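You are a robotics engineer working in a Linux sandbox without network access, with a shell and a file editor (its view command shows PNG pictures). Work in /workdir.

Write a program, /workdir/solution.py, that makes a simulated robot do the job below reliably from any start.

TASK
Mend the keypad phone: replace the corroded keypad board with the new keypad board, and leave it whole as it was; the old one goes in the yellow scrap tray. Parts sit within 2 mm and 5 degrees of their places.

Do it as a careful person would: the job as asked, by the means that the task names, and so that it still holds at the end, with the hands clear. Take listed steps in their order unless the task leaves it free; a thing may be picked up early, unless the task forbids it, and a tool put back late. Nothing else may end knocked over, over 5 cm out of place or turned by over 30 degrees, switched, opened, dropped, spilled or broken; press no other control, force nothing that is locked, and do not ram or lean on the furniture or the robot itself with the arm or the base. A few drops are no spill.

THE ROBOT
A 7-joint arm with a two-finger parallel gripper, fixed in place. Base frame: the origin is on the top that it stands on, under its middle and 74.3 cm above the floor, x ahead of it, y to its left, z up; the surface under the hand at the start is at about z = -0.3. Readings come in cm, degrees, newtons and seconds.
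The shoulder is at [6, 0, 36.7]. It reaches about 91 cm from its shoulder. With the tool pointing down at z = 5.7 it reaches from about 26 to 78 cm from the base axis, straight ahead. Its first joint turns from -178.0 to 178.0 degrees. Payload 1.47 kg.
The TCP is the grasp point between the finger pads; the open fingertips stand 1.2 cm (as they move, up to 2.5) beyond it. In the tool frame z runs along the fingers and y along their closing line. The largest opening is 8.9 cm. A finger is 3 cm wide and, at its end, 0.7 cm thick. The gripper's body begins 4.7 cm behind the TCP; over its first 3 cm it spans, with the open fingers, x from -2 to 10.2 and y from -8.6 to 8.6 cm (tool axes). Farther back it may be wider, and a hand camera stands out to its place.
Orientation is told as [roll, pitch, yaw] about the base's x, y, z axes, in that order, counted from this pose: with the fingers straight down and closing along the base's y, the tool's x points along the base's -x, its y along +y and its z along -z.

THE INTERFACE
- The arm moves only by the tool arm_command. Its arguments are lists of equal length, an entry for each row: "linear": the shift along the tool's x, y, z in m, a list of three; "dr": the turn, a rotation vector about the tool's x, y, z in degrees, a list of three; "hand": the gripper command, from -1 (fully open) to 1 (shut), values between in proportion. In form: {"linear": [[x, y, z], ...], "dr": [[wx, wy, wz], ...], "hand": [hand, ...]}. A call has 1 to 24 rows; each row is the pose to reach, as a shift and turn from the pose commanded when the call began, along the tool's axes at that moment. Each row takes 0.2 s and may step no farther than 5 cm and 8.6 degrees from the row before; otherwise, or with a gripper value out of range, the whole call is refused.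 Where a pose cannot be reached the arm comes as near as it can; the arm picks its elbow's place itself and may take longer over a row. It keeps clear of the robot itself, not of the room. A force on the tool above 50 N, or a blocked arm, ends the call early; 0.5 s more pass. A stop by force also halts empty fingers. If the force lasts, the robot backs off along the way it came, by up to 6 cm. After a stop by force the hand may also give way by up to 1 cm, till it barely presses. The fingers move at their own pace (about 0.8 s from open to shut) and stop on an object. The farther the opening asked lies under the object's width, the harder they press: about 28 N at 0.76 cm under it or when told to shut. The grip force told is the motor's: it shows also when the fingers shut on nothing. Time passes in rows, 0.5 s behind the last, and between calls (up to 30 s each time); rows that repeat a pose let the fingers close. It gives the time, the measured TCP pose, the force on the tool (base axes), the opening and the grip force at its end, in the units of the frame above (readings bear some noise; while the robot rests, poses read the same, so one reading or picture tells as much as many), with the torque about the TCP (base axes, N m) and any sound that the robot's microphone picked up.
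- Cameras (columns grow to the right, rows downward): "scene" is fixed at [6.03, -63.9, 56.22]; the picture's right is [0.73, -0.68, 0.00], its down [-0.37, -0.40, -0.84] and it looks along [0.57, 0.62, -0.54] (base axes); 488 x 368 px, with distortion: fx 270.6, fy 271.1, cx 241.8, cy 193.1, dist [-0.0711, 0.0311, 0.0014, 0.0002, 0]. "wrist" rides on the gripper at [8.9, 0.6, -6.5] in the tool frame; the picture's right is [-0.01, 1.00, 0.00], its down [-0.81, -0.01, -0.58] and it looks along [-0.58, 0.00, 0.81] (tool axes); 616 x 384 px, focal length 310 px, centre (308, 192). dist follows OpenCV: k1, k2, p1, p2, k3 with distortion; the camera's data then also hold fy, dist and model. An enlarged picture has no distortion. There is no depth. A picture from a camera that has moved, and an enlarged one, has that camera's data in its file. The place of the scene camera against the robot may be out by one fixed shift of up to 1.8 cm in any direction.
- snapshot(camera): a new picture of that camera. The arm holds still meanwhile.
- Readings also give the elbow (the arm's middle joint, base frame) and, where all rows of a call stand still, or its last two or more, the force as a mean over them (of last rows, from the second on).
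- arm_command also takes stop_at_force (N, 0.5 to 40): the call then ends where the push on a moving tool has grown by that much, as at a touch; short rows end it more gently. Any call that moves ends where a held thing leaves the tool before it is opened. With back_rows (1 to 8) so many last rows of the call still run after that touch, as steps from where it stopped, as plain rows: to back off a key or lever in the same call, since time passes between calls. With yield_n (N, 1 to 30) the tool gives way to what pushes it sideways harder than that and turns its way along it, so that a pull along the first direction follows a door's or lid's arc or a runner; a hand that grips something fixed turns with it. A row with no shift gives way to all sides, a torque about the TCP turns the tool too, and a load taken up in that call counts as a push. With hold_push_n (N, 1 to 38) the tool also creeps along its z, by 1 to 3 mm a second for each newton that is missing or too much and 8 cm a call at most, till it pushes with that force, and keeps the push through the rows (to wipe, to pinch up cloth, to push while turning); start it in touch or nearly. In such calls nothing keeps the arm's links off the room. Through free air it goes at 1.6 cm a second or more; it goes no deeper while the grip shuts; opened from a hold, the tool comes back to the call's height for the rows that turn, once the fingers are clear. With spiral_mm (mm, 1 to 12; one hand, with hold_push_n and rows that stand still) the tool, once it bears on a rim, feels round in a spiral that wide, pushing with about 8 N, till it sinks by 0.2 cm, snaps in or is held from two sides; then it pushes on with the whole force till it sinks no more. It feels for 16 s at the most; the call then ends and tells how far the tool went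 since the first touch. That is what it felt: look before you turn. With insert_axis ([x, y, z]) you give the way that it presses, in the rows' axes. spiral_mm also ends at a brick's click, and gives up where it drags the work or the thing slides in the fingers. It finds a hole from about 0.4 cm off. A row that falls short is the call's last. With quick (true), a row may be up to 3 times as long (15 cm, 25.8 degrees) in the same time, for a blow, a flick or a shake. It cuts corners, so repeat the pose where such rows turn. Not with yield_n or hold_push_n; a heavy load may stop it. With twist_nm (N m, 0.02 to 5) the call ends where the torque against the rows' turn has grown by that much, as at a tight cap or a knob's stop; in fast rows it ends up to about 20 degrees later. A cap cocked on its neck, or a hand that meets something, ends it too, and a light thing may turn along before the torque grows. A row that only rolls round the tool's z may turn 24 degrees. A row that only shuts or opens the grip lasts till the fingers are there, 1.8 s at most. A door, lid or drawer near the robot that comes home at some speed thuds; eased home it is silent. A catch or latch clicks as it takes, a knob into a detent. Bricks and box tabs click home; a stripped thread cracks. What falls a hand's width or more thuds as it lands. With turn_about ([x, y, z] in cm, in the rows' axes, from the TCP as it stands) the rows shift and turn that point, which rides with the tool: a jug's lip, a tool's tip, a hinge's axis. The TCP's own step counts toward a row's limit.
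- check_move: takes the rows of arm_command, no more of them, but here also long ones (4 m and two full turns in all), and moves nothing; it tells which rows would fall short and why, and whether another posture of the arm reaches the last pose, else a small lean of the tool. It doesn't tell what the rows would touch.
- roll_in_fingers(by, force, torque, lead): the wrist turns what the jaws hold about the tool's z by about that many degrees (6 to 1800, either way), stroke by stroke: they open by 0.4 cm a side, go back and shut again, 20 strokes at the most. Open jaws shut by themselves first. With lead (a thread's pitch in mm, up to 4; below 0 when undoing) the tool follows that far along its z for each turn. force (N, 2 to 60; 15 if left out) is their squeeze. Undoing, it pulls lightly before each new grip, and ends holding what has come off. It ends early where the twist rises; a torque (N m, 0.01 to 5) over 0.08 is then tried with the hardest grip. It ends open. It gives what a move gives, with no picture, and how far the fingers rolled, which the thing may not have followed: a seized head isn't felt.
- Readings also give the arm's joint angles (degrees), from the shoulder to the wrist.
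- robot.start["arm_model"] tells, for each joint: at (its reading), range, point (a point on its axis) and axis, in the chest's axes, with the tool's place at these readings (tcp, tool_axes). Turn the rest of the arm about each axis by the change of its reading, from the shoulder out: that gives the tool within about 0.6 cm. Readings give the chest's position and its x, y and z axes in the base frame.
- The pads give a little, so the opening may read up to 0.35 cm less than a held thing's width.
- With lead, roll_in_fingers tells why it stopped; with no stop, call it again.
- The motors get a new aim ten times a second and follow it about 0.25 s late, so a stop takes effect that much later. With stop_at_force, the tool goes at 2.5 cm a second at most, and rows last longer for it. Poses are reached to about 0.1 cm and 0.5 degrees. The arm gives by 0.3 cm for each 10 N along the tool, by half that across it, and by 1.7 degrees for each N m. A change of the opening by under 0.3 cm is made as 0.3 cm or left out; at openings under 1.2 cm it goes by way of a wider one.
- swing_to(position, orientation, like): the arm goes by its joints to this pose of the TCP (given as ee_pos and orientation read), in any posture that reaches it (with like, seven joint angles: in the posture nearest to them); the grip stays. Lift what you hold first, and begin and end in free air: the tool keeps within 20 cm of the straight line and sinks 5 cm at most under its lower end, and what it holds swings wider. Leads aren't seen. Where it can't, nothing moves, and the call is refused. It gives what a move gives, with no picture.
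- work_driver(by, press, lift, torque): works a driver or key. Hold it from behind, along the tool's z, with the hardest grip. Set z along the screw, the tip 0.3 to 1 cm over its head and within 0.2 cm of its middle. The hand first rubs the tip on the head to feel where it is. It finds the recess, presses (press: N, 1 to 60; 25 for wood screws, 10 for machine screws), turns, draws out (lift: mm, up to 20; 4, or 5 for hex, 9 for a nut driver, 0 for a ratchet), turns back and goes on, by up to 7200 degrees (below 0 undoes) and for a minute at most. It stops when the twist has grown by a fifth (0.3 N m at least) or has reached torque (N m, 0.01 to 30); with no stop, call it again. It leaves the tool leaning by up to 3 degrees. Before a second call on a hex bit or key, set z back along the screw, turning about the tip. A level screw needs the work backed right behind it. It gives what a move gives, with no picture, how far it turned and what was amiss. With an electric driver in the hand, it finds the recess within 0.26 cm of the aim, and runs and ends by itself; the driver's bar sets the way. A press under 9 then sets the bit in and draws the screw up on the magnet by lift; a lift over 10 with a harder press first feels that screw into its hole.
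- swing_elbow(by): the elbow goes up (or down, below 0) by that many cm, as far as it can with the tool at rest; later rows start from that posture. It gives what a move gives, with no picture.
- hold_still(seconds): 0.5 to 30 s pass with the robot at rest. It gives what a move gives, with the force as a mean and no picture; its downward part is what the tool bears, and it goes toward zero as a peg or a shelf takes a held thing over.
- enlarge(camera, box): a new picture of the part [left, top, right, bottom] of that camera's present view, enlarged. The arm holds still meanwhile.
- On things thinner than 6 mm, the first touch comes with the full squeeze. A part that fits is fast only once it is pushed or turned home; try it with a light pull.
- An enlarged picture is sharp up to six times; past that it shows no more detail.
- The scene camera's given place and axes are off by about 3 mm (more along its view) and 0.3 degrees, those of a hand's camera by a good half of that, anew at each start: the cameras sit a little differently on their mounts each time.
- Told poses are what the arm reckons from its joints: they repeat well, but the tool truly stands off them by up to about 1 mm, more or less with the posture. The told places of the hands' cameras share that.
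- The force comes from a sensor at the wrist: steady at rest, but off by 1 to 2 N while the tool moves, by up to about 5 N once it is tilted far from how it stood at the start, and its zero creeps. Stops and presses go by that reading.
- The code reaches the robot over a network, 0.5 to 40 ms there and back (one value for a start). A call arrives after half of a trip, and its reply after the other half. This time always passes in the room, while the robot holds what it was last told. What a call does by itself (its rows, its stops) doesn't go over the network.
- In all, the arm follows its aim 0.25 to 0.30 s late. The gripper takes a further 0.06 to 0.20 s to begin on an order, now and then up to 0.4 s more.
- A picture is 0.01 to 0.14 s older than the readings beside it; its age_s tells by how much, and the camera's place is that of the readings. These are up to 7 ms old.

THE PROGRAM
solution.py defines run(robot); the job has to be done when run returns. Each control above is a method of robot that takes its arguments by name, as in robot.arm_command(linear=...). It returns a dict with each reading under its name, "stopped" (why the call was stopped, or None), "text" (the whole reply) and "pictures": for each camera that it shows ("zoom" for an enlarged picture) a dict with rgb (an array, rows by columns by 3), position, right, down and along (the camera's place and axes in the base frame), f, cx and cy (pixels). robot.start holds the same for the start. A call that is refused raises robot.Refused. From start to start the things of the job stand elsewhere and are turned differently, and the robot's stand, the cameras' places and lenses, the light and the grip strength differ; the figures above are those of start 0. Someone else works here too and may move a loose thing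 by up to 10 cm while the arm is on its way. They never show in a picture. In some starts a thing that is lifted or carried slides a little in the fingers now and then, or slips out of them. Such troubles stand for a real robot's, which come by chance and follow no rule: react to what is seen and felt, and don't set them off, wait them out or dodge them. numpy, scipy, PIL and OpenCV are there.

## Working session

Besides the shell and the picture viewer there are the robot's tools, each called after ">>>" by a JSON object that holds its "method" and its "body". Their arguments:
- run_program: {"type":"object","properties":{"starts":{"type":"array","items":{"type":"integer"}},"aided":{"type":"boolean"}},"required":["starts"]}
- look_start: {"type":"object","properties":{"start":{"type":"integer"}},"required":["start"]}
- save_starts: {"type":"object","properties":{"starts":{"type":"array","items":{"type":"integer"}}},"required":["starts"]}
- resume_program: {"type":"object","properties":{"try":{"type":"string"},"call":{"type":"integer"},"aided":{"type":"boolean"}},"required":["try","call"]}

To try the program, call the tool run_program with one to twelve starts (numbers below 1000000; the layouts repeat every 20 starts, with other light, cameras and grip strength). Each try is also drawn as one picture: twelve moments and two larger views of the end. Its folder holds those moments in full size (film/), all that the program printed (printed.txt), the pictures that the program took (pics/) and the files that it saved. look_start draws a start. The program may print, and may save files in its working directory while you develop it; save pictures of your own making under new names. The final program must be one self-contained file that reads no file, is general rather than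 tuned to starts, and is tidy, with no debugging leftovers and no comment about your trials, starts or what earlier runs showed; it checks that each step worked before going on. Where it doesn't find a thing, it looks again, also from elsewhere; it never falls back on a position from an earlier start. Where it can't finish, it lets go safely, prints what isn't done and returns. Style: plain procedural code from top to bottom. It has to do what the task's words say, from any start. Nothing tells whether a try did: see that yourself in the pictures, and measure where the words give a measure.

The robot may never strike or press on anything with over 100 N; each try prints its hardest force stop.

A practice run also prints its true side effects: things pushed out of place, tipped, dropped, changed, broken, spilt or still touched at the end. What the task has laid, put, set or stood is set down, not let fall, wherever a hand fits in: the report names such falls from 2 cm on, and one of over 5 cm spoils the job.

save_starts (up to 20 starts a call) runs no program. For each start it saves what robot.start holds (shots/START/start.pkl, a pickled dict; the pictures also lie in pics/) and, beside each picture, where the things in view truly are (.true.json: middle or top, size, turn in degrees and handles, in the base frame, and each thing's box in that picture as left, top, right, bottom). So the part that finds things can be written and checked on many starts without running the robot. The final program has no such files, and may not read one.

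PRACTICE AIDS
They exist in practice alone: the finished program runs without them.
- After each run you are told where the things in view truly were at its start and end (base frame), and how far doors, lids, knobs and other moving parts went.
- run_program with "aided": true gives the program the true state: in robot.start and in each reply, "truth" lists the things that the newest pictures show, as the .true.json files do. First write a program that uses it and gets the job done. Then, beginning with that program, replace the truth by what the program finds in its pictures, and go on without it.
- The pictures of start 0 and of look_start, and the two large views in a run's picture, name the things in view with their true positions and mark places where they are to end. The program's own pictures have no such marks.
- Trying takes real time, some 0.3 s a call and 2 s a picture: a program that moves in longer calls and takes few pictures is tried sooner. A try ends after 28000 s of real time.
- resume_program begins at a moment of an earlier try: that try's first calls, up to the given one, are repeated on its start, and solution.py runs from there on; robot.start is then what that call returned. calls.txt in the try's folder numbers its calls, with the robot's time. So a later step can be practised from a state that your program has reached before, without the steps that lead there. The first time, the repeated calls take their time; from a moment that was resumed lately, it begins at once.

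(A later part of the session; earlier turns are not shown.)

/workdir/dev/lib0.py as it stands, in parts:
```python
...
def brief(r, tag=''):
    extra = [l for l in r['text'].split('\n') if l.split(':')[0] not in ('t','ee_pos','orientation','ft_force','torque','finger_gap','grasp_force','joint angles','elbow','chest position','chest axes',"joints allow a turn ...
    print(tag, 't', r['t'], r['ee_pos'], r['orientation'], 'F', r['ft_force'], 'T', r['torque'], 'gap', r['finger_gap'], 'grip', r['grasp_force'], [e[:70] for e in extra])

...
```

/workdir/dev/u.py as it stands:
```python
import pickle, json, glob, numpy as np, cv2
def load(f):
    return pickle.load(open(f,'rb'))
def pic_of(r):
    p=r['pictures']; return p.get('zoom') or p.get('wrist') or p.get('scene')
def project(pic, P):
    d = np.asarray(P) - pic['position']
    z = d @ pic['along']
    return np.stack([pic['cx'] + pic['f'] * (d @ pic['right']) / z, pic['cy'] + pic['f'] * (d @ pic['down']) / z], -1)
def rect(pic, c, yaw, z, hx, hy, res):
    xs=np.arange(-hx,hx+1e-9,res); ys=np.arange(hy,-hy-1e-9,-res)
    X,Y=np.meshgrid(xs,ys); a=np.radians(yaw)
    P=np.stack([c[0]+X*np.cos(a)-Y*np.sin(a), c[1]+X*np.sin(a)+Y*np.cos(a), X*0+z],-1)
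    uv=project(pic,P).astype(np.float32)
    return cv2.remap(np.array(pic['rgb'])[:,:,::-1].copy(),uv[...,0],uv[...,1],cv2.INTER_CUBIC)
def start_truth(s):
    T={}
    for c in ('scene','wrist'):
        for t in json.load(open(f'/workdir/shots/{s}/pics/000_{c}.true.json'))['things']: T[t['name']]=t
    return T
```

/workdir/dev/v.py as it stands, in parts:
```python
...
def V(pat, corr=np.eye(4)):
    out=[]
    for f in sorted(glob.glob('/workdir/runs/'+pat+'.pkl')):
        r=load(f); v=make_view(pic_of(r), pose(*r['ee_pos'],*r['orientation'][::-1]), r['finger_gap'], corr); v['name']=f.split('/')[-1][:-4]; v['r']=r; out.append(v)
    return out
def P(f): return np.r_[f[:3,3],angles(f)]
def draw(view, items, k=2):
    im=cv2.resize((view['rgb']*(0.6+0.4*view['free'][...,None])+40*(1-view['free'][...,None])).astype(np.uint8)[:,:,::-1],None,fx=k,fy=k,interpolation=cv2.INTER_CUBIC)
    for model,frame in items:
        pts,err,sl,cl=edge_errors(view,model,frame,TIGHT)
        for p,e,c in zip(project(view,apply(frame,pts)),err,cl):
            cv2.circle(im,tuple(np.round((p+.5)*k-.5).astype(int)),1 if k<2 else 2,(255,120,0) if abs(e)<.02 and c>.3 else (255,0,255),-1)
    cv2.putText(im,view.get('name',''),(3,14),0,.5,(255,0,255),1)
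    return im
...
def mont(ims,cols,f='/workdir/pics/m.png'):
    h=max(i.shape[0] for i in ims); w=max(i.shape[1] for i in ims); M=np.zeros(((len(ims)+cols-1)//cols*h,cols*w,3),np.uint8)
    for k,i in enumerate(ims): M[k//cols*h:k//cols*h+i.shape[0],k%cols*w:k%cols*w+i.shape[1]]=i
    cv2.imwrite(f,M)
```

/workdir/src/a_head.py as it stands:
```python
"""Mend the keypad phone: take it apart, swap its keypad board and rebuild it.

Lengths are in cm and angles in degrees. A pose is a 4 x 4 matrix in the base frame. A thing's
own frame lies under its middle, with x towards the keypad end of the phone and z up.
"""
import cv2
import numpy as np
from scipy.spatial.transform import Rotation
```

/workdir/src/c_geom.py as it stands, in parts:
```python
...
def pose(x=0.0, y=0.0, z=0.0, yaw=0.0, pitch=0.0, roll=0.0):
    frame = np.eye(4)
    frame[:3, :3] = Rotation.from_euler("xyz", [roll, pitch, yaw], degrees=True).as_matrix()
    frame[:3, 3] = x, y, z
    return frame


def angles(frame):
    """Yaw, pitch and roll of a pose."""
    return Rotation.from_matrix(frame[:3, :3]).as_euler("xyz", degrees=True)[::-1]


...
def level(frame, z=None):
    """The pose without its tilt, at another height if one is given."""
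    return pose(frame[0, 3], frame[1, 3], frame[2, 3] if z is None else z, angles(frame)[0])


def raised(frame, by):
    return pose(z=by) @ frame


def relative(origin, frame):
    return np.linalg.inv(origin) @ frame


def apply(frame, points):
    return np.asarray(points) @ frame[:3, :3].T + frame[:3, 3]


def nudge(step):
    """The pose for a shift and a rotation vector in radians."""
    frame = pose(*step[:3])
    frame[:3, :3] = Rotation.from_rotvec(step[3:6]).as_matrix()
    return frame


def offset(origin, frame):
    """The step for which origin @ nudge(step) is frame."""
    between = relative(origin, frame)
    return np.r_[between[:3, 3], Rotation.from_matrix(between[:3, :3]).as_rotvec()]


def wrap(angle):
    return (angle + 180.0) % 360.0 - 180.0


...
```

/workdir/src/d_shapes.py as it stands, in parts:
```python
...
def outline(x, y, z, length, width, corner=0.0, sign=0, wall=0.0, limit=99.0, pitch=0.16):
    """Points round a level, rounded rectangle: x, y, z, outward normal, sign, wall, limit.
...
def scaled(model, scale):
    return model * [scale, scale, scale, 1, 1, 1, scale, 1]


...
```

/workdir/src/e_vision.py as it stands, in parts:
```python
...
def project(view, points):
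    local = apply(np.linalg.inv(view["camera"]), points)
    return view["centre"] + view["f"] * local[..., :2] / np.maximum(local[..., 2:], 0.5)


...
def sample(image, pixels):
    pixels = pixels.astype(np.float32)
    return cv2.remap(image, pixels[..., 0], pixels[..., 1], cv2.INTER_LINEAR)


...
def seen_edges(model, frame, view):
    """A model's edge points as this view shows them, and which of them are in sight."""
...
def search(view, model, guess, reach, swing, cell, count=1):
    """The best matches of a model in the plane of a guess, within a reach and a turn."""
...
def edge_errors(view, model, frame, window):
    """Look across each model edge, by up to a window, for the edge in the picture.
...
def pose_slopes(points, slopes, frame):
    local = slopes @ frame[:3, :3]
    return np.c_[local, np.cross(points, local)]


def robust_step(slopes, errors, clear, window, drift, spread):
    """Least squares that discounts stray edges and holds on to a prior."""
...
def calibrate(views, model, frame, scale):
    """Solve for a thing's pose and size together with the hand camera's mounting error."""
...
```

View /workdir/pics/m.png

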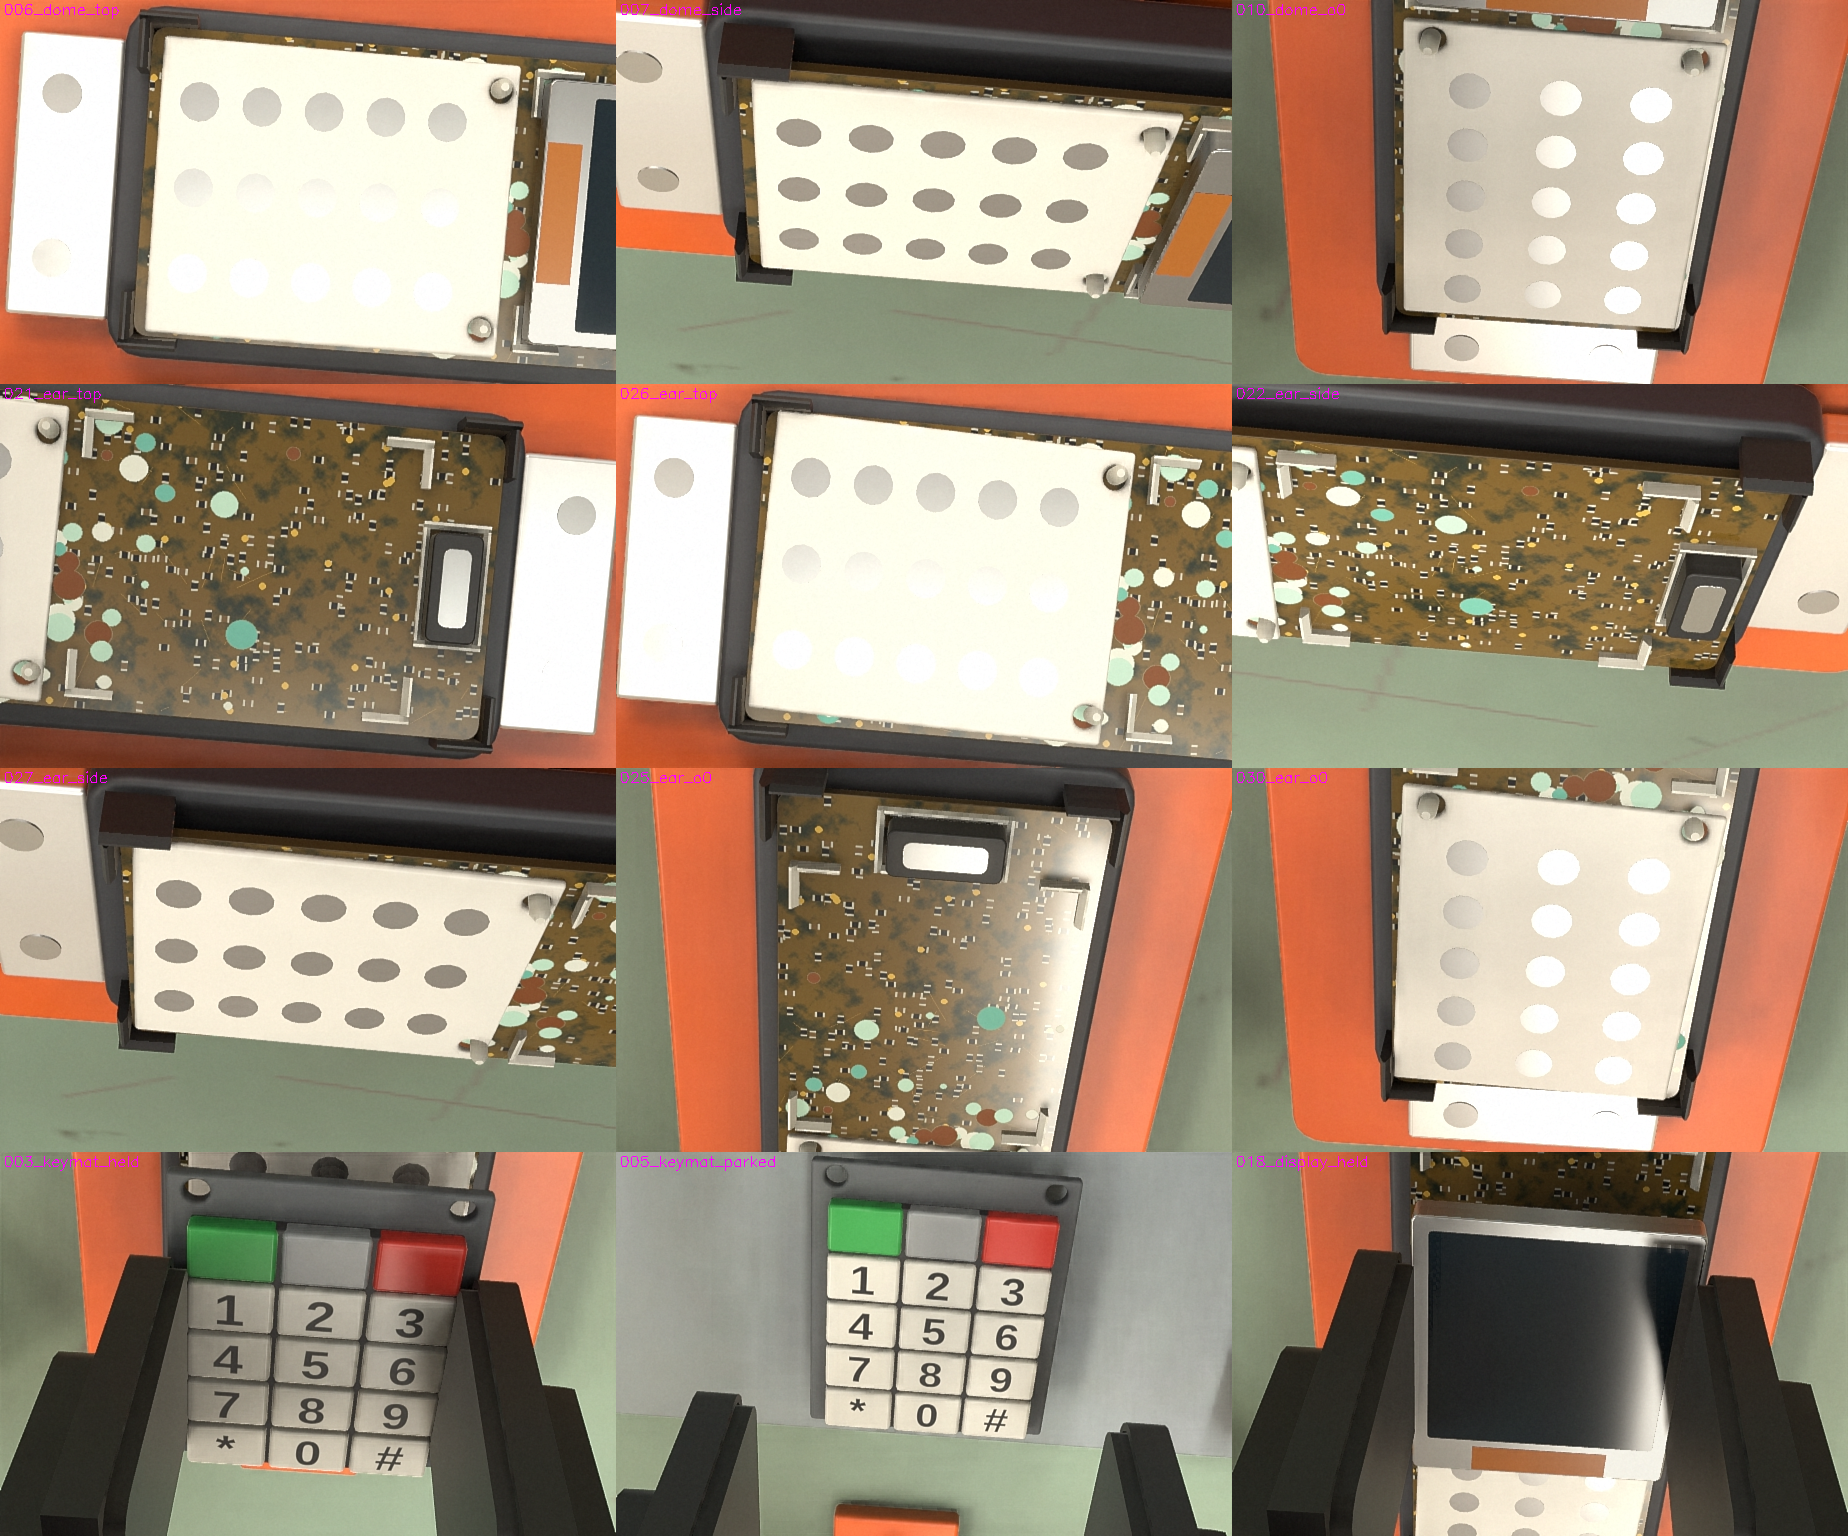

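```bash
cd /workdir/dev && cat >> v.py <<'EOF'
def refine(groups, fn, par, fixed=(), iters=10, w0=.12, spread=(1,1,1,.2,.2,10)):
    """groups: list of [views, frame, scale]; fn(**par)->model"""
    names=[k for k in par if k not in fixed]; par=dict(par); p0=dict(par); n=len(names)
    st=[g[1] for g in groups]
    for w in np.r_[np.geomspace(w0,TIGHT,iters),TIGHT,TIGHT]:
        M=fn(**par); dM=[fn(**{**par,k:par[k]+1e-7}) for k in names]; rows=[]
        for gi,(vs,f,s) in enumerate(groups):
            for v in vs:
                pts,err,sl,cl=edge_errors(v,scaled(M,s),f,w)
                allp,sh=seen_edges(scaled(M,s),f,v); sh&=sample(v['free'],project(v,apply(f,allp))[None])[0]>.99
                J=np.zeros((len(err),n+6*len(groups)))
                for j,m in enumerate(dM):
                    if m.shape!=M.shape: continue
                    d=(seen_edges(scaled(m,s),f,v)[0]-allp)[sh]/1e-7
                    J[:,j]=((d@f[:3,:3].T)*sl).sum(1)
                J[:,n+6*gi:n+6*gi+6]=pose_slopes(pts,sl,f); rows.append((J,err,cl))
        sp=np.r_[np.full(n,.3),np.tile(np.r_[spread[:3],np.radians(spread[3:])],len(groups))]
        dr=np.r_[[par[k]-p0[k] for k in names],np.concatenate([offset(a,g[1]) for a,g in zip(st,groups)])]
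        step=robust_step(*map(np.concatenate,zip(*rows)),w,dr,sp)
        for j,k in enumerate(names): par[k]+=step[j]
        for gi,g in enumerate(groups): g[1]=g[1]@nudge(step[n+6*gi:n+6*gi+6])
    print(', '.join(f'{k}={v:.3f}' for k,v in par.items()))
    for vs,f,s in groups:
        print(' pose',P(f))
        for v in vs:
            f2,q=fit([v],scaled(fn(**par),s),f,[1,1,.001,.01,.01,10],.06); print('   ',v['name'],P(relative(f,f2))[[0,1,3]],round(q,2))
    return par
EOF
cat > t2.py <<'EOF'
from v import *
def shell(wx,wl,ww,wc,sx,sl,sw,L,W,c,kx,kpx,kpy,kl,kw,kz,oz):
    keys=[outline(kx+kpx*i,kpy*j,kz,kl,kw,0.08,1,limit=.12) for i in range(-1,3) for j in (-1,0,1)]
    return np.vstack([outline(wx,0,.9,wl,ww,wc,0), outline(sx,0,.9,sl,sw,0,-1), outline(0,0,oz,L,W,c,0,limit=.01), *keys])
par=dict(wx=-2.12,wl=3.3,ww=2.8,wc=.06,sx=-4.55,sl=.16,sw=1.2,L=11.2,W=4.7,c=.6,kx=2.9,kpx=.8,kpy=1.12,kl=.73,kw=1.04,kz=1.0,oz=.9)
c=np.load('c7.npy'); s=1.044; f=pose(50.963,11.949,1.83,-131.66)
for it in range(3):
    vs=V('011*/*shell_[0-9]*',c)
    g=[[vs,f,s]]
    par=refine(g,shell,par,('L',))
    for v in vs: v['found']=fit([v],scaled(shell(**par),s),g[0][1],[1,1,.3,.3,.3,10])[0]; v['found']=v['told']@np.linalg.inv(v['camera'])@v['found']
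    f,s,c=calibrate(vs,shell(**par),g[0][1],s); print('CAL',P(f),s,P(c))
np.save('c7.npy',c)
mont([draw(vs[i],[(scaled(shell(**par),s),f)],1.5) for i in (0,4,6,7)],2)
EOF
python t2.py
```

```text
wx=-2.154, wl=3.341, ww=2.962, wc=0.086, sx=-4.564, sl=0.160, sw=1.200, L=11.200, W=4.694, c=0.564, kx=2.947, kpx=0.792, kpy=1.094, kl=0.748, kw=1.009, kz=0.932, oz=0.865
 pose [  50.988   11.978    1.923 -131.642    0.023    0.047]
    001_shell_16_90 [ 0.002  0.029 -0.081] 0.79
    002_shell_16_0 [-0.023  0.002  0.103] 0.87
    003_shell_16_-90 [ 0.052  0.006 -0.006] 0.79
    004_shell_16_180 [-0.009 -0.    -0.023] 0.8
    005_shell_8_180 [ 0.075 -0.028  0.001] 0.83
    006_shell_8_-90 [-0.051 -0.001 -0.028] 0.67
    007_shell_8_0 [ 0.01  -0.002 -0.   ] 0.87
    008_shell_8_90 [ 0.004 -0.003 -0.12 ] 0.81
CAL [  50.987   11.977    1.847 -131.635    0.009    0.057] 1.0447185301198911 [-0.164  0.024  0.22   0.109  0.142  0.1  ]
wx=-2.156, wl=3.353, ww=2.962, wc=0.096, sx=-4.568, sl=0.160, sw=1.200, L=11.200, W=4.693, c=0.554, kx=2.946, kpx=0.793, kpy=1.095, kl=0.753, kw=1.009, kz=0.933, oz=0.869
 pose [  50.988   11.976    1.844 -131.638    0.024    0.067]
    001_shell_16_90 [ 0.     0.03  -0.077] 0.77
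    002_shell_16_0 [-0.02  -0.001  0.092] 0.89
    003_shell_16_-90 [ 0.044  0.004 -0.009] 0.8
    004_shell_16_180 [-0.008  0.003 -0.034] 0.81
    005_shell_8_180 [ 0.08  -0.029 -0.001] 0.83
    006_shell_8_-90 [-0.052 -0.001 -0.018] 0.67
    007_shell_8_0 [ 0.012 -0.002 -0.007] 0.87
    008_shell_8_90 [ 0.003 -0.004 -0.102] 0.82
CAL [  50.986   11.976    1.853 -131.64     0.009    0.061] 1.0449967086087397 [-0.163  0.017  0.205  0.114  0.135  0.064]
wx=-2.190, wl=3.354, ww=2.962, wc=0.089, sx=-4.607, sl=0.160, sw=1.200, L=11.200, W=4.696, c=0.596, kx=2.909, kpx=0.795, kpy=1.095, kl=0.760, kw=1.009, kz=0.936, oz=0.869
 pose [  50.964   11.951    1.849 -131.648    0.076    0.069]
    001_shell_16_90 [-0.001  0.034 -0.059] 0.75
    002_shell_16_0 [-0.022 -0.001  0.1  ] 0.89
    003_shell_16_-90 [ 0.038  0.003 -0.025] 0.8
    004_shell_16_180 [-0.009  0.005 -0.034] 0.77
    005_shell_8_180 [ 0.086 -0.028  0.011] 0.84
    006_shell_8_-90 [-0.053 -0.002 -0.056] 0.63
    007_shell_8_0 [ 0.01  -0.002 -0.011] 0.88
    008_shell_8_90 [ 0.003 -0.003 -0.075] 0.81
CAL [  50.961   11.95     1.841 -131.641    0.049    0.066] 1.0457010523372734 [-0.167 -0.005  0.197  0.118  0.141  0.007]
```

View /workdir/pics/m.png

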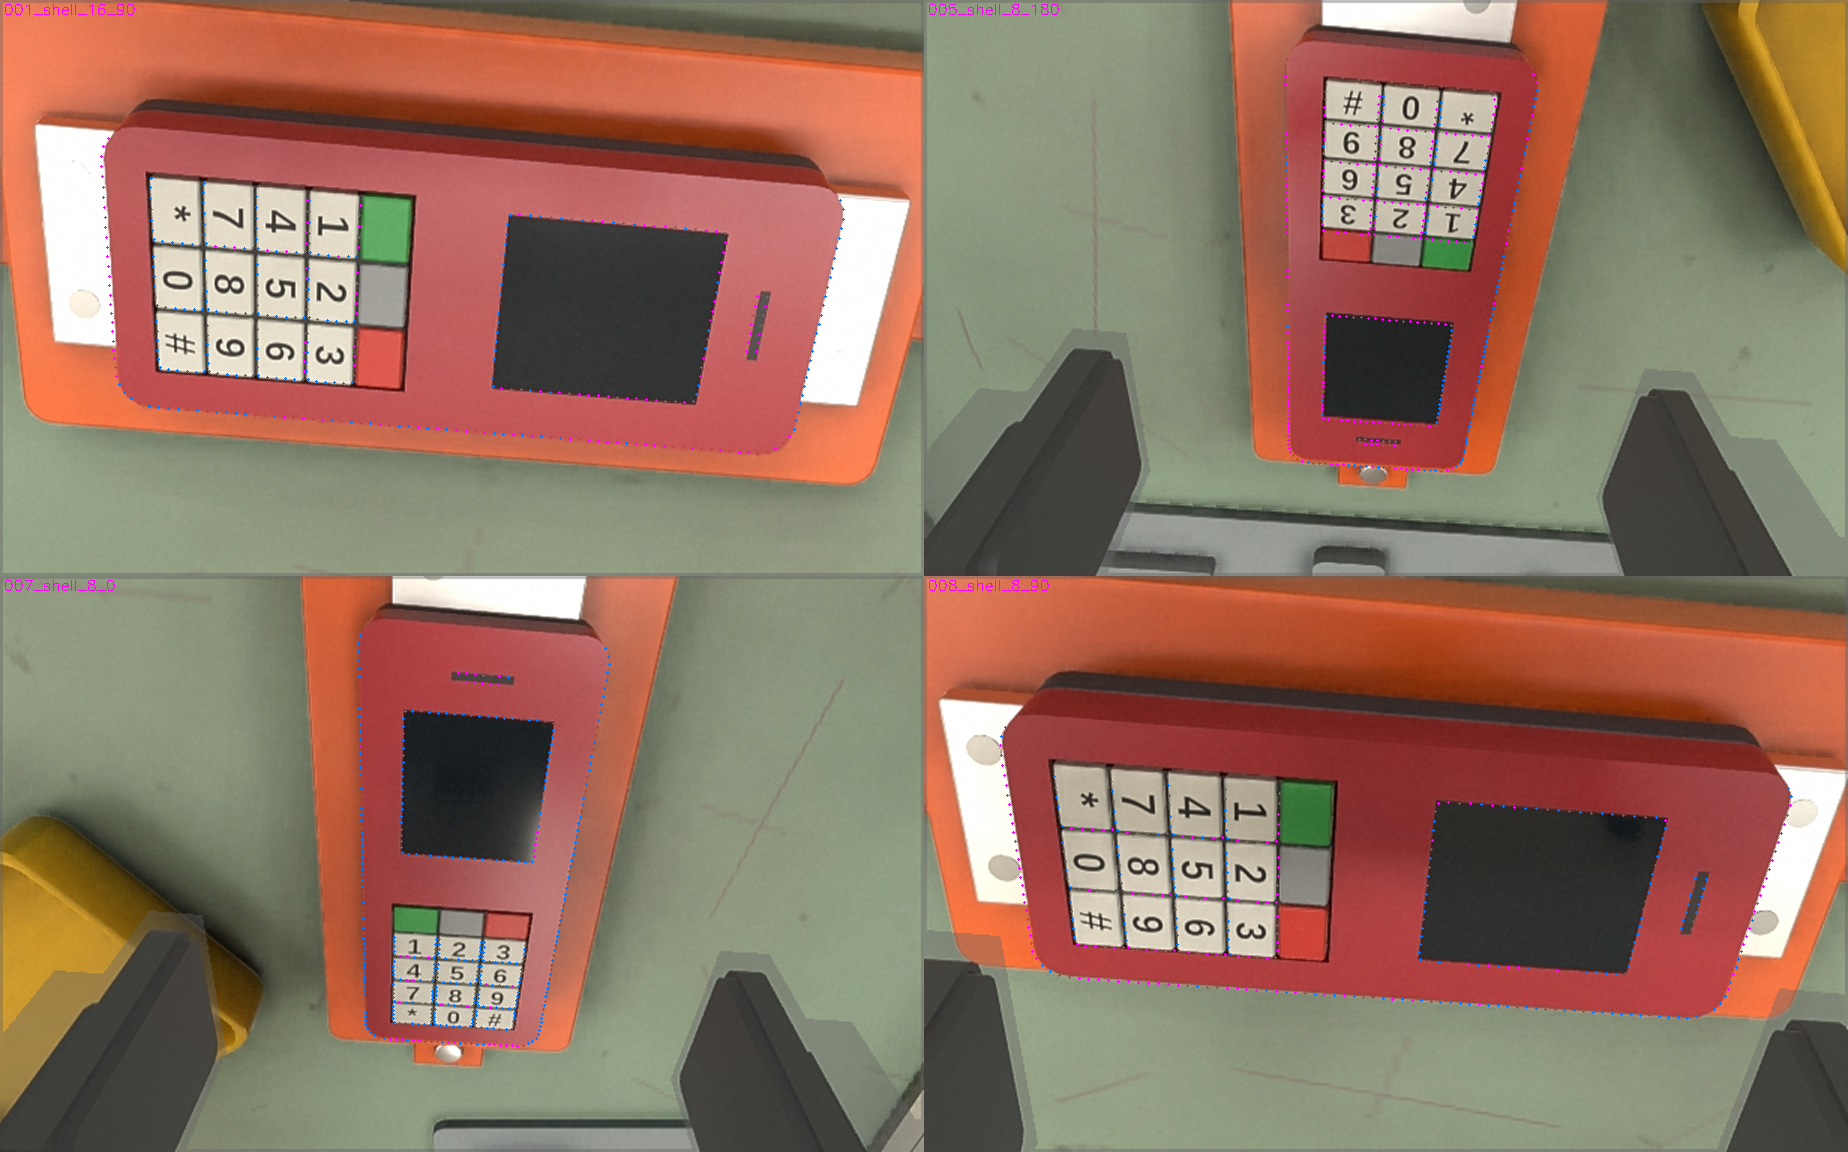

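```bash
cd /workdir/dev && cat > t3.py <<'EOF'
from v import *
from scipy.optimize import least_squares
def shell(wx=-2.18,wl=3.354,ww=2.962,wc=.06,L=11.2,W=4.7,c=.6,kx=2.92,kpx=.795,kpy=1.095,kl=.76,kw=1.01,kz=.936,oz=.87):
    keys=[outline(kx+kpx*i,kpy*j,kz,kl,kw,0.08,1,limit=.12) for i in range(-1,3) for j in (-1,0,1)]
    return np.vstack([outline(wx,0,.9,wl,ww,wc,0), outline(0,0,oz,L,W,c,0,limit=.01), *keys])
s=1.045; f=pose(50.963,11.949,1.83,-131.66); M=shell()
vs=V('011*/*shell_[0-9]*')
D=[]
for v in vs:
    sc,g=search(v,scaled(M,s),f,1,4,.05)[0]
    g,q=fit([v],scaled(M,s),g,[1,1,1,1,1,10]); g,q=fit([v],scaled(M,s),g,[1,1,1,1,1,10],.06)
    print(v['name'],P(relative(f,g)),round(q,2),v['r']['joint angles'],pic_of(v['r']).get('age_s'), P(relative(v['hand'],v['told'])))
    D.append((v,g,*edge_errors(v,scaled(M,s),g,.04)))
def res(x,per=False):
    out=[]
    for v,g,pts,err,sl,cl in D:
        w=apply(f@nudge(x[:6]),pts*(1+x[6])); loc=apply(np.linalg.inv(v['told']@nudge(x[7:13])),w); loc[:,:2]*=1+x[13]
        w=apply(v['told'],loc)
        r=((w-apply(g,pts))*sl).sum(1)
        out.append(r)
    if per: return [np.sqrt((r**2).mean()).round(3) for r in out]
    return np.r_[np.concatenate(out),x*pri]
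for pri in (np.r_[0,0,0,0,0,0,0,0,0,0,0,0,0,1e4],np.r_[0,0,0,0,0,0,0,0,0,0,0,0,0,0],np.r_[0,0,0,1e4,1e4,0,0,0,0,0,0,0,0,1e4]):
    x=least_squares(res,np.zeros(14)).x
    print(P(f@nudge(x[:6])),s*(1+x[6]),P(nudge(x[7:13])),x[13],res(x,True))
EOF
python t3.py; cat ../runs/011_start7/calls.txt | head -30
```

```text
001_shell_16_90 [-0.106 -0.057  0.166  0.053  0.062  0.452] 0.8 [4.4, 14.7, 10.5, 129.3, -4.6, 36.3, -119.9] 0.087 [ -8.733  -0.239   6.965  95.144   0.141 148.97 ]
002_shell_16_0 [-0.123  0.095  0.166  0.141 -0.033 -0.039] 0.91 [15.6, 14.4, -0.8, 129.7, 0.6, 35.7, -33.8] 0.1 [ -8.723  -0.216   6.954  95.125   0.153 148.996]
003_shell_16_-90 [ 0.131  0.085  0.145  0.159 -0.106 -0.345] 0.84 [27.0, 14.9, -12.1, 129.1, 5.7, 36.6, 52.4] 0.089 [ -8.723  -0.238   6.945  95.17    0.228 148.971]
004_shell_16_180 [ 0.087 -0.093  0.217 -0.001  0.345  0.064] 0.84 [39.6, 16.2, -24.6, 128.8, 10.7, 37.1, 139.0] 0.101 [ -8.717  -0.221   6.934  95.093   0.218 148.897]
005_shell_8_180 [ 0.178 -0.151  0.171  0.057  0.206 -0.015] 0.85 [35.1, 28.0, -18.6, 128.7, 19.5, 25.8, 132.5] 0.084 [ -8.722  -0.215   6.964  95.074   0.302 148.907]
006_shell_8_-90 [ 0.095  0.001  0.058  0.305 -0.093 -0.363] 0.89 [16.5, 26.3, -1.4, 129.3, 1.1, 24.3, 56.0] 0.096 [ -8.692  -0.223   6.96   95.089   0.236 148.998]
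007_shell_8_0 [-0.107  0.118  0.185  0.034  0.011  0.008] 0.9 [-2.6, 27.3, 16.1, 129.0, -17.2, 25.5, -20.7] 0.085 [ -8.734  -0.225   6.985  95.145   0.195 148.998]
008_shell_8_90 [-0.121 -0.095  0.165  0.089  0.063  0.268] 0.9 [-20.6, 32.0, 33.1, 127.4, -35.4, 29.7, -98.3] 0.097 [ -8.724  -0.236   6.975  95.133   0.153 148.906]
[  50.967   11.95    -1.47  -124.751    0.169    0.198] 1.0452005159006983 [-1.19  -1.622  3.019 -5.798  3.703  0.015] -1.1103855166344057e-08 [np.float64(0.018), np.float64(0.023), np.float64(0.009), np.float64(0.011), np.float64(0.036), np.float64(0.036), np.float64(0.012), np.float64(0.014)]
[  50.967   11.95    -1.536 -124.637    0.169    0.199] 1.0459875846781295 [-1.207 -1.66   3.097 -5.897  3.764 -0.013] -0.0019331576751510007 [np.float64(0.018), np.float64(0.023), np.float64(0.009), np.float64(0.011), np.float64(0.035), np.float64(0.036), np.float64(0.013), np.float64(0.014)]
[  50.966   11.952   -1.455 -124.621    0.       0.   ] 1.0453481956130715 [-1.211 -1.61   3.005 -5.915  3.774  0.009] -1.0774669749731719e-08 [np.float64(0.019), np.float64(0.023), np.float64(0.008), np.float64(0.012), np.float64(0.036), np.float64(0.036), np.float64(0.012), np.float64(0.017)]
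1 2.9 s swing_to
2 6.0 s arm_command
3 6.0 s enlarge
4 9.2 s arm_command
5 9.2 s enlarge
6 12.4 s arm_command
7 12.4 s enlarge
8 15.5 s arm_command
9 15.5 s enlarge
10 16.7 s arm_command
11 16.7 s enlarge
12 19.9 s arm_command
13 19.9 s enlarge
14 23.1 s arm_command
15 23.1 s enlarge
16 26.2 s arm_command
17 26.2 s enlarge
18 27.9 s arm_command
19 28.0 s enlarge
20 31.3 s arm_command
21 32.7 s arm_command
22 34.7 s arm_command
23 38.0 s arm_command
24 40.0 s arm_command
25 40.9 s arm_command
26 42.8 s arm_command
27 44.6 s arm_command
28 45.6 s arm_command
29 47.5 s arm_command
30 50.9 s arm_command
```

```bash
cd /workdir && cat > src/b_const.py <<'EOF'

FULL_GAP = 8.9
SHOULDER_X = 6.0
TOOL_AXES = np.diag([-1.0, 1.0, -1.0])   # the tool's axes in the upright frame used for the hand
FAINT_EDGE = 2.0                         # grey levels a pixel
TIGHT = 0.04                             # how near a fitted edge lies to the pictured one
EOF
cat > src/f_motion.py <<'EOF'


# ---------------------------------------------------------------- moving the arm

def hand_pose(reading):
    return pose(*reading["ee_pos"], *reading["orientation"][::-1])


def connect(robot):
    """All that is known of the arm: its commanded pose and opening, readings and camera."""
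    hand = hand_pose(robot.start)
    arm = {"robot": robot, "aim": hand, "gap": robot.start["finger_gap"], "reading": robot.start,
           "correction": np.eye(4)}
    arm["lens"] = look(arm)
    return arm


def bearing(frame):
    return np.degrees(np.arctan2(frame[1, 3], frame[0, 3] - SHOULDER_X))


def wrist_angle(hand):
    """About where the last joint stands for this pose of the hand."""
    return wrap(bearing(hand) - angles(hand)[0] - 180.0)


def rows_for(arm, path):
    steps = np.array([offset(arm["aim"], frame) for frame in path])
    return {"linear": (steps[:, :3] @ TOOL_AXES / 100).tolist(),
            "dr": np.degrees(steps[:, 3:] @ TOOL_AXES).tolist(),
            "hand": [float(np.clip(1 - 2 * arm["gap"] / FULL_GAP, -1, 1))] * len(path)}


def follow(arm, path, **options):
    """Run through a list of poses; tells whether the last one was reached without a stop."""
    for first in range(0, len(path), 24):
        part = path[first:first + 24]
        reading = arm["reading"] = arm["robot"].arm_command(**rows_for(arm, part), **options)
        if "out of reach" in reading["text"]:
            arm["aim"] = hand_pose(reading)
            return False
        if reading["stopped"]:
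            here = hand_pose(reading)
            near = min([arm["aim"]] + part, key=lambda frame: np.abs(frame - here).sum())
            arm["aim"] = pose(*(here - near)[:3, 3]) @ near
            return False
        arm["aim"] = part[-1]
    return True


def glide(arm, target, step=3.0, **options):
    """Move in a line, easing in and out, and turn the way that the wrist's range allows."""
    start, end = (np.r_[frame[:3, 3], angles(frame)] for frame in (arm["aim"], target))
    change = end - start
    change[3] = (bearing(target) - wrist_angle(target)
                 - bearing(arm["aim"]) + wrist_angle(arm["aim"]))
    rows = max(np.linalg.norm(change[:3]) / step, np.linalg.norm(change[3:]) / 7.0)
    shares = (1 - np.cos(np.linspace(0, np.pi, int(np.pi / 2 * rows) + 2)[1:])) / 2
    return follow(arm, [pose(*(start + share * change)) for share in shares], **options)


def swing(arm, target):
    """Go by the joints, into the posture with the elbow up."""
    arm["reading"] = arm["robot"].swing_to(
        position=target[:3, 3].tolist(), orientation=angles(target)[::-1].tolist(),
        like=[bearing(target), 0, 0, 110, 0, 60, wrist_angle(target)])
    arm["aim"] = target


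def set_gap(arm, gap):
    arm["gap"] = gap
    follow(arm, [arm["aim"]] * 4)


def rest(arm):
    arm["reading"] = arm["robot"].hold_still(seconds=0.5)


def settle(arm, target, across=0.03, height=0.05, lean=0.4, tries=30):
    """Hop on the spot until the hand, which lands a little differently each time, is in place."""
    glide(arm, target, step=0.6)
    limits = np.r_[across, across, height, np.radians([lean, 0.5, 0.3])]
    for attempt in range(tries):
        miss = offset(hand_pose(arm["reading"]), target)
        if np.all(np.abs(miss) < limits * (1 + (attempt / tries) ** 2)):
            break
        better = target @ nudge(miss * [0.4, 0.4, 0.4, 0.25, 0.25, 0.25])
        follow(arm, [raised(better, 0.2), better])
        arm["aim"] = target


def touch(arm, depth, force=2.0):
    """Sink by up to this depth; tells whether the tool met something."""
    count = int(depth / 0.1) + 1
    path = [raised(arm["aim"], -depth * (row + 1) / count) for row in range(count)]
    return not follow(arm, path, stop_at_force=force)


def look(arm, points=None):
    """A view from the hand camera at rest, enlarged on these points if any are given."""
    rest(arm)
    hand = hand_pose(arm["reading"])
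    if points is None:
        picture = arm["robot"].snapshot(camera="wrist")["pictures"]["wrist"]
    else:
        lens = arm["lens"]
        size = np.array(lens["free"].shape[::-1])
        pixels = project(lens, apply(lens["hand"] @ np.linalg.inv(hand), points))
        half = size / 2 * np.clip(((np.ptp(pixels, axis=0) + 20) / size).max(), 1 / 6, 0.9)
        middle = np.clip((pixels.min(0) + pixels.max(0)) / 2, half, size - half)
        box = np.r_[middle - half, middle + half].round().astype(int).tolist()
        picture = arm["robot"].enlarge(camera="wrist", box=box)["pictures"]["zoom"]
    return make_view(picture, hand, arm["reading"]["finger_gap"], arm["correction"])
EOF
cat > dev/wrap.py <<'EOF'


# ================================================================ development wrapper
import pickle as _pickle
np.set_printoptions(precision=3, suppress=True, linewidth=170)
_N = {'n': 0, 'tag': 'x', 'calls': 0, 'truth': {}}
def P(f): return np.r_[f[:3, 3], angles(f)]
def tag(t): _N['tag'] = t
def log(*a): print(f"[{_N['calls']}|{_N['n']}]", *a)
def brief(arm, t=''):
    r = arm['reading']
    extra = [l[:90] for l in r['text'].split('\n') if l.split(':')[0] not in ('t','ee_pos','orientation','ft_force','torque','finger_gap','grasp_force','joint angles','elbow','chest position','chest axes',"joints allow a turn about the tool's z of", 'mean force')]
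    log(t, r['ee_pos'], r['orientation'], 'F', r['ft_force'], 'gap', r['finger_gap'], 'grip', r['grasp_force'], extra)
_make_view = make_view
def make_view(picture, hand, gap, correction):
    _N['n'] += 1
    _pickle.dump(dict(picture=picture, hand=hand, gap=gap, correction=correction, truth=dict(_N['truth']), call=_N['calls']), open(f"{_N['n']:03d}_{_N['tag']}.pkl", 'wb'))
    return _make_view(picture, hand, gap, correction)
class _Spy:
    def __init__(self, robot):
        self._r = robot; self._note(robot.start)
    def _note(self, r):
        if isinstance(r, dict) and r.get('truth'):
            t = r['truth']; t = t.get('things', t) if isinstance(t, dict) else t
            _N['truth'].update({x['name']: x for x in t})
    def __getattr__(self, k):
        v = getattr(self._r, k)
        if k in ('start', 'Refused'): return v
        def call(**kw):
            r = v(**kw); _N['calls'] += 1; self._note(r); return r
        return call
def true_pose(name):
    t = _N['truth'][name]; return t
def show_truth(*words):
    for k, t in _N['truth'].items():
        if any(w in k for w in words): print('     ', *t.values())
EOF
cat > dev/tail.py <<'EOF'


_run = run
def run(robot):
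    _run(_Spy(robot))
EOF
python - <<'EOF'
import json
print(json.dumps(json.load(open('/workdir/shots/7/pics/000_scene.true.json')))[:3500])
EOF
```

```text
{"time_s": 0.0, "things": [{"name": "new keypad board", "centre": [39.9, -6.3, 1.0], "size": [10.9, 4.2, 0.5], "yaw": -127.0, "tilt": 0, "foot_top_z": [0.7, 1.2], "box": [206, 210, 236, 233]}, {"name": "rubber keymat", "centre": [49.1, 9.8, 2.6], "size": [4.8, 4.0, 0.5], "yaw": -132.0, "tilt": 0, "foot_top_z": [2.3, 2.9], "box": [174, 248, 191, 263]}, {"name": "red front shell", "centre": [51.0, 11.9, 2.3], "size": [11.7, 4.9, 1.0], "yaw": -132.0, "tilt": 0, "foot_top_z": [1.8, 2.8], "box": [153, 245, 194, 280]}, {"name": "yellow scrap tray", "top": [34.5, 15.0, 0.0], "size": [13.4, 7.6], "yaw": 180.0}, {"name": "yellow scrap tray", "centre": [34.5, 15.0, 0.8], "size": [14.6, 8.9, 2.3], "yaw": 180.0, "tilt": 0, "foot_top_z": [-0.4, 1.9], "box": [198, 262, 251, 297]}, {"name": "circuit board mat", "centre": [42.9, -8.5, 0.2], "size": [14.3, 14.8, 1.1], "yaw": -127.0, "tilt": 0, "foot_top_z": [-0.4, 0.7], "box": [189, 198, 242, 240]}, {"name": "spare parts mat", "centre": [64.4, 25.5, 0.2], "size": [12.6, 23.2, 1.2], "yaw": -132.0, "tilt": 0, "foot_top_z": [-0.4, 0.8], "box": [80, 263, 155, 358]}, {"name": "keypad phone leaflet", "centre": [72.0, -6.0, 13.6], "size": [44.3, 20.3, 28.0], "yaw": -131.0, "tilt": 0, "foot_top_z": [-0.4, 27.6], "box": [22, 131, 202, 274]}]}
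```

```bash
cd /workdir && cat > dev/m.py <<'EOF'

def tp(name, z=None):
    t = _N['truth'][name]
    return pose(*t['centre'][:2], t['foot_top_z'][0] if z is None else t['foot_top_z'][1], t['yaw'])
def box(frame, l, w, h=0): return apply(frame, [(a*l/2, b*w/2, c) for a in (-1,1) for b in (-1,1) for c in (0,h)])
def run(robot):
    arm = connect(robot)
    glide(arm, level(arm['aim'], 38))
    for k,(az, r) in enumerate(((55, 40), (15, 44), (-25, 42), (15, 28))):
        tag('survey')
        swing(arm, pose(6, yaw=az) @ pose(r, 0, 35, 180, 35)); look(arm)
    ph = tp('red front shell'); az = bearing(ph)
    swing(arm, pose(*ph[:2,3], 34, az+180))
    yaws = sorted([angles(ph)[0] + 90*k for k in range(4)], key=lambda y: wrap(az-y-180))
    tag('cal')
    glide(arm, pose(*ph[:2,3], 12, az+180))
    for y in yaws:
        j7 = np.clip(wrap(az-y-180), -150, 150)
        glide(arm, pose(*ph[:2,3], ph[2,3]+7, az-180-j7)); look(arm, box(ph, 11.8, 5.2, 1)); log(arm['reading']['joint angles'])
    for name, t, l, w in (('new keypad board','new',11.2,4.6), ('spare parts mat','mat',14,24), ('yellow scrap tray','tray',15,10)):
        if name not in _N['truth'] or 'centre' not in _N['truth'][name]: log('missing', name); continue
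        f = tp(name, 1 if t=='mat' else None); tag(t)
        h = min([raised(f @ pose(yaw=a), 6 if t=='new' else 9) for a in (0,180)], key=lambda h: abs(wrist_angle(h)))
        glide(arm, level(arm['aim'], 12))
        for dy in (-4, 4):
            ok = glide(arm, h @ pose(y=dy)); look(arm, box(f, l, w, .5)); log(t, ok, np.hypot(h[0,3]-6,h[1,3]).round(1), arm['reading']['joint angles'])
        glide(arm, pose(*ph[:2,3], 12, az+180))
EOF
cat > dev/exp.sh <<'EOF'
cd /workdir; cat src/a_head.py src/b_const.py src/c_geom.py src/d_*.py src/e_*.py src/f_*.py dev/wrap.py dev/m.py dev/tail.py > solution.py
EOF
sh dev/exp.sh
```

```text
(no output)
```

>>> {"method": "run_program", "body": {"starts": [7], "aided": true}}

```text
start 7: the program ran to its end; ended at 81 s after 55 calls; force stops 0; side effects: none; picture: runs/018_start7/film.png
truly, at the start (base frame, cm): new keypad board middle [39.9, -6.3, 1.0], turned -127.0 degrees; rubber keymat middle [49.1, 9.8, 2.6], turned -132.0 degrees; red front shell middle [51.0, 11.9, 2.3], turned -132.0 degrees; yellow scrap tray top [34.5, 15.0, 0.0], turned 180.0 degrees; yellow scrap tray middle [34.5, 15.0, 0.8], turned 180.0 degrees; circuit board mat middle [42.9, -8.5, 0.2], turned -127.0 degrees; spare parts mat middle [64.4, 25.5, 0.2], turned -132.0 degrees; keypad phone leaflet middle [72.0, -6.0, 13.6], turned -131.0 degrees
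truly, at the end (base frame, cm): new keypad board middle [39.9, -6.3, 1.0], turned -127.0 degrees; rubber keymat middle [49.1, 9.8, 2.6], turned -132.0 degrees; red front shell middle [51.0, 11.9, 2.3], turned -132.0 degrees; yellow scrap tray top [34.5, 15.0, 0.0], turned 180.0 degrees; yellow scrap tray middle [34.5, 15.0, 0.8], turned 180.0 degrees; spare parts mat middle [64.4, 25.5, 0.2], turned -132.0 degrees; circuit board mat middle [42.9, -8.5, 0.2], turned -127.0 degrees; keypad phone leaflet middle [72.0, -6.0, 13.6], turned -131.0 degrees; camera bezel middle [73.7, 36.6, 0.9], turned -132.0 degrees; copper heat plate middle [78.3, 32.2, 0.9], turned -132.0 degrees; narrow cover plate middle [81.3, 35.5, 0.9], turned -132.0 degrees; loudspeaker box middle [77.1, 40.4, 1.0], turned -132.0 degrees; small parts mat middle [77.3, 40.0, 0.2], turned -132.0 degrees; link ribbon middle [86.0, 32.3, 1.0], turned -132.0 degrees; charging board middle [80.3, 44.0, 1.0], turned -132.0 degrees; wide cover plate middle [84.8, 39.4, 0.9], turned -132.0 degrees
[21|6] [-8.1, 27.0, 21.4, 128.8, -21.5, 27.3, -107.3]
[24|7] [9.5, 25.2, 4.9, 129.3, -4.3, 25.7, -30.4]
[27|8] [28.3, 25.7, -12.5, 129.1, 12.3, 26.3, 47.9]
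[30|9] [46.1, 29.2, -29.4, 128.0, 29.6, 29.3, 125.5]
[35|10] new True 34.5 [-7.4, 11.7, 0.1, 160.8, -0.1, 7.3, -60.2]
[38|11] new True 34.5 [-10.5, 19.0, -2.1, 146.7, 3.0, 14.1, -68.4]
[43|12] mat True 63.7 [24.6, 46.5, 2.9, 88.3, -3.0, 45.4, -19.5]
[46|13] mat True 63.7 [18.5, 52.9, 2.6, 76.5, -2.7, 50.8, -26.4]
[51|14] tray True 32.2 [36.4, 10.8, -2.4, 154.6, 1.8, 14.8, 32.3]
[54|15] tray True 32.2 [27.4, 6.3, -5.5, 161.9, 2.8, 12.1, 19.2]
```

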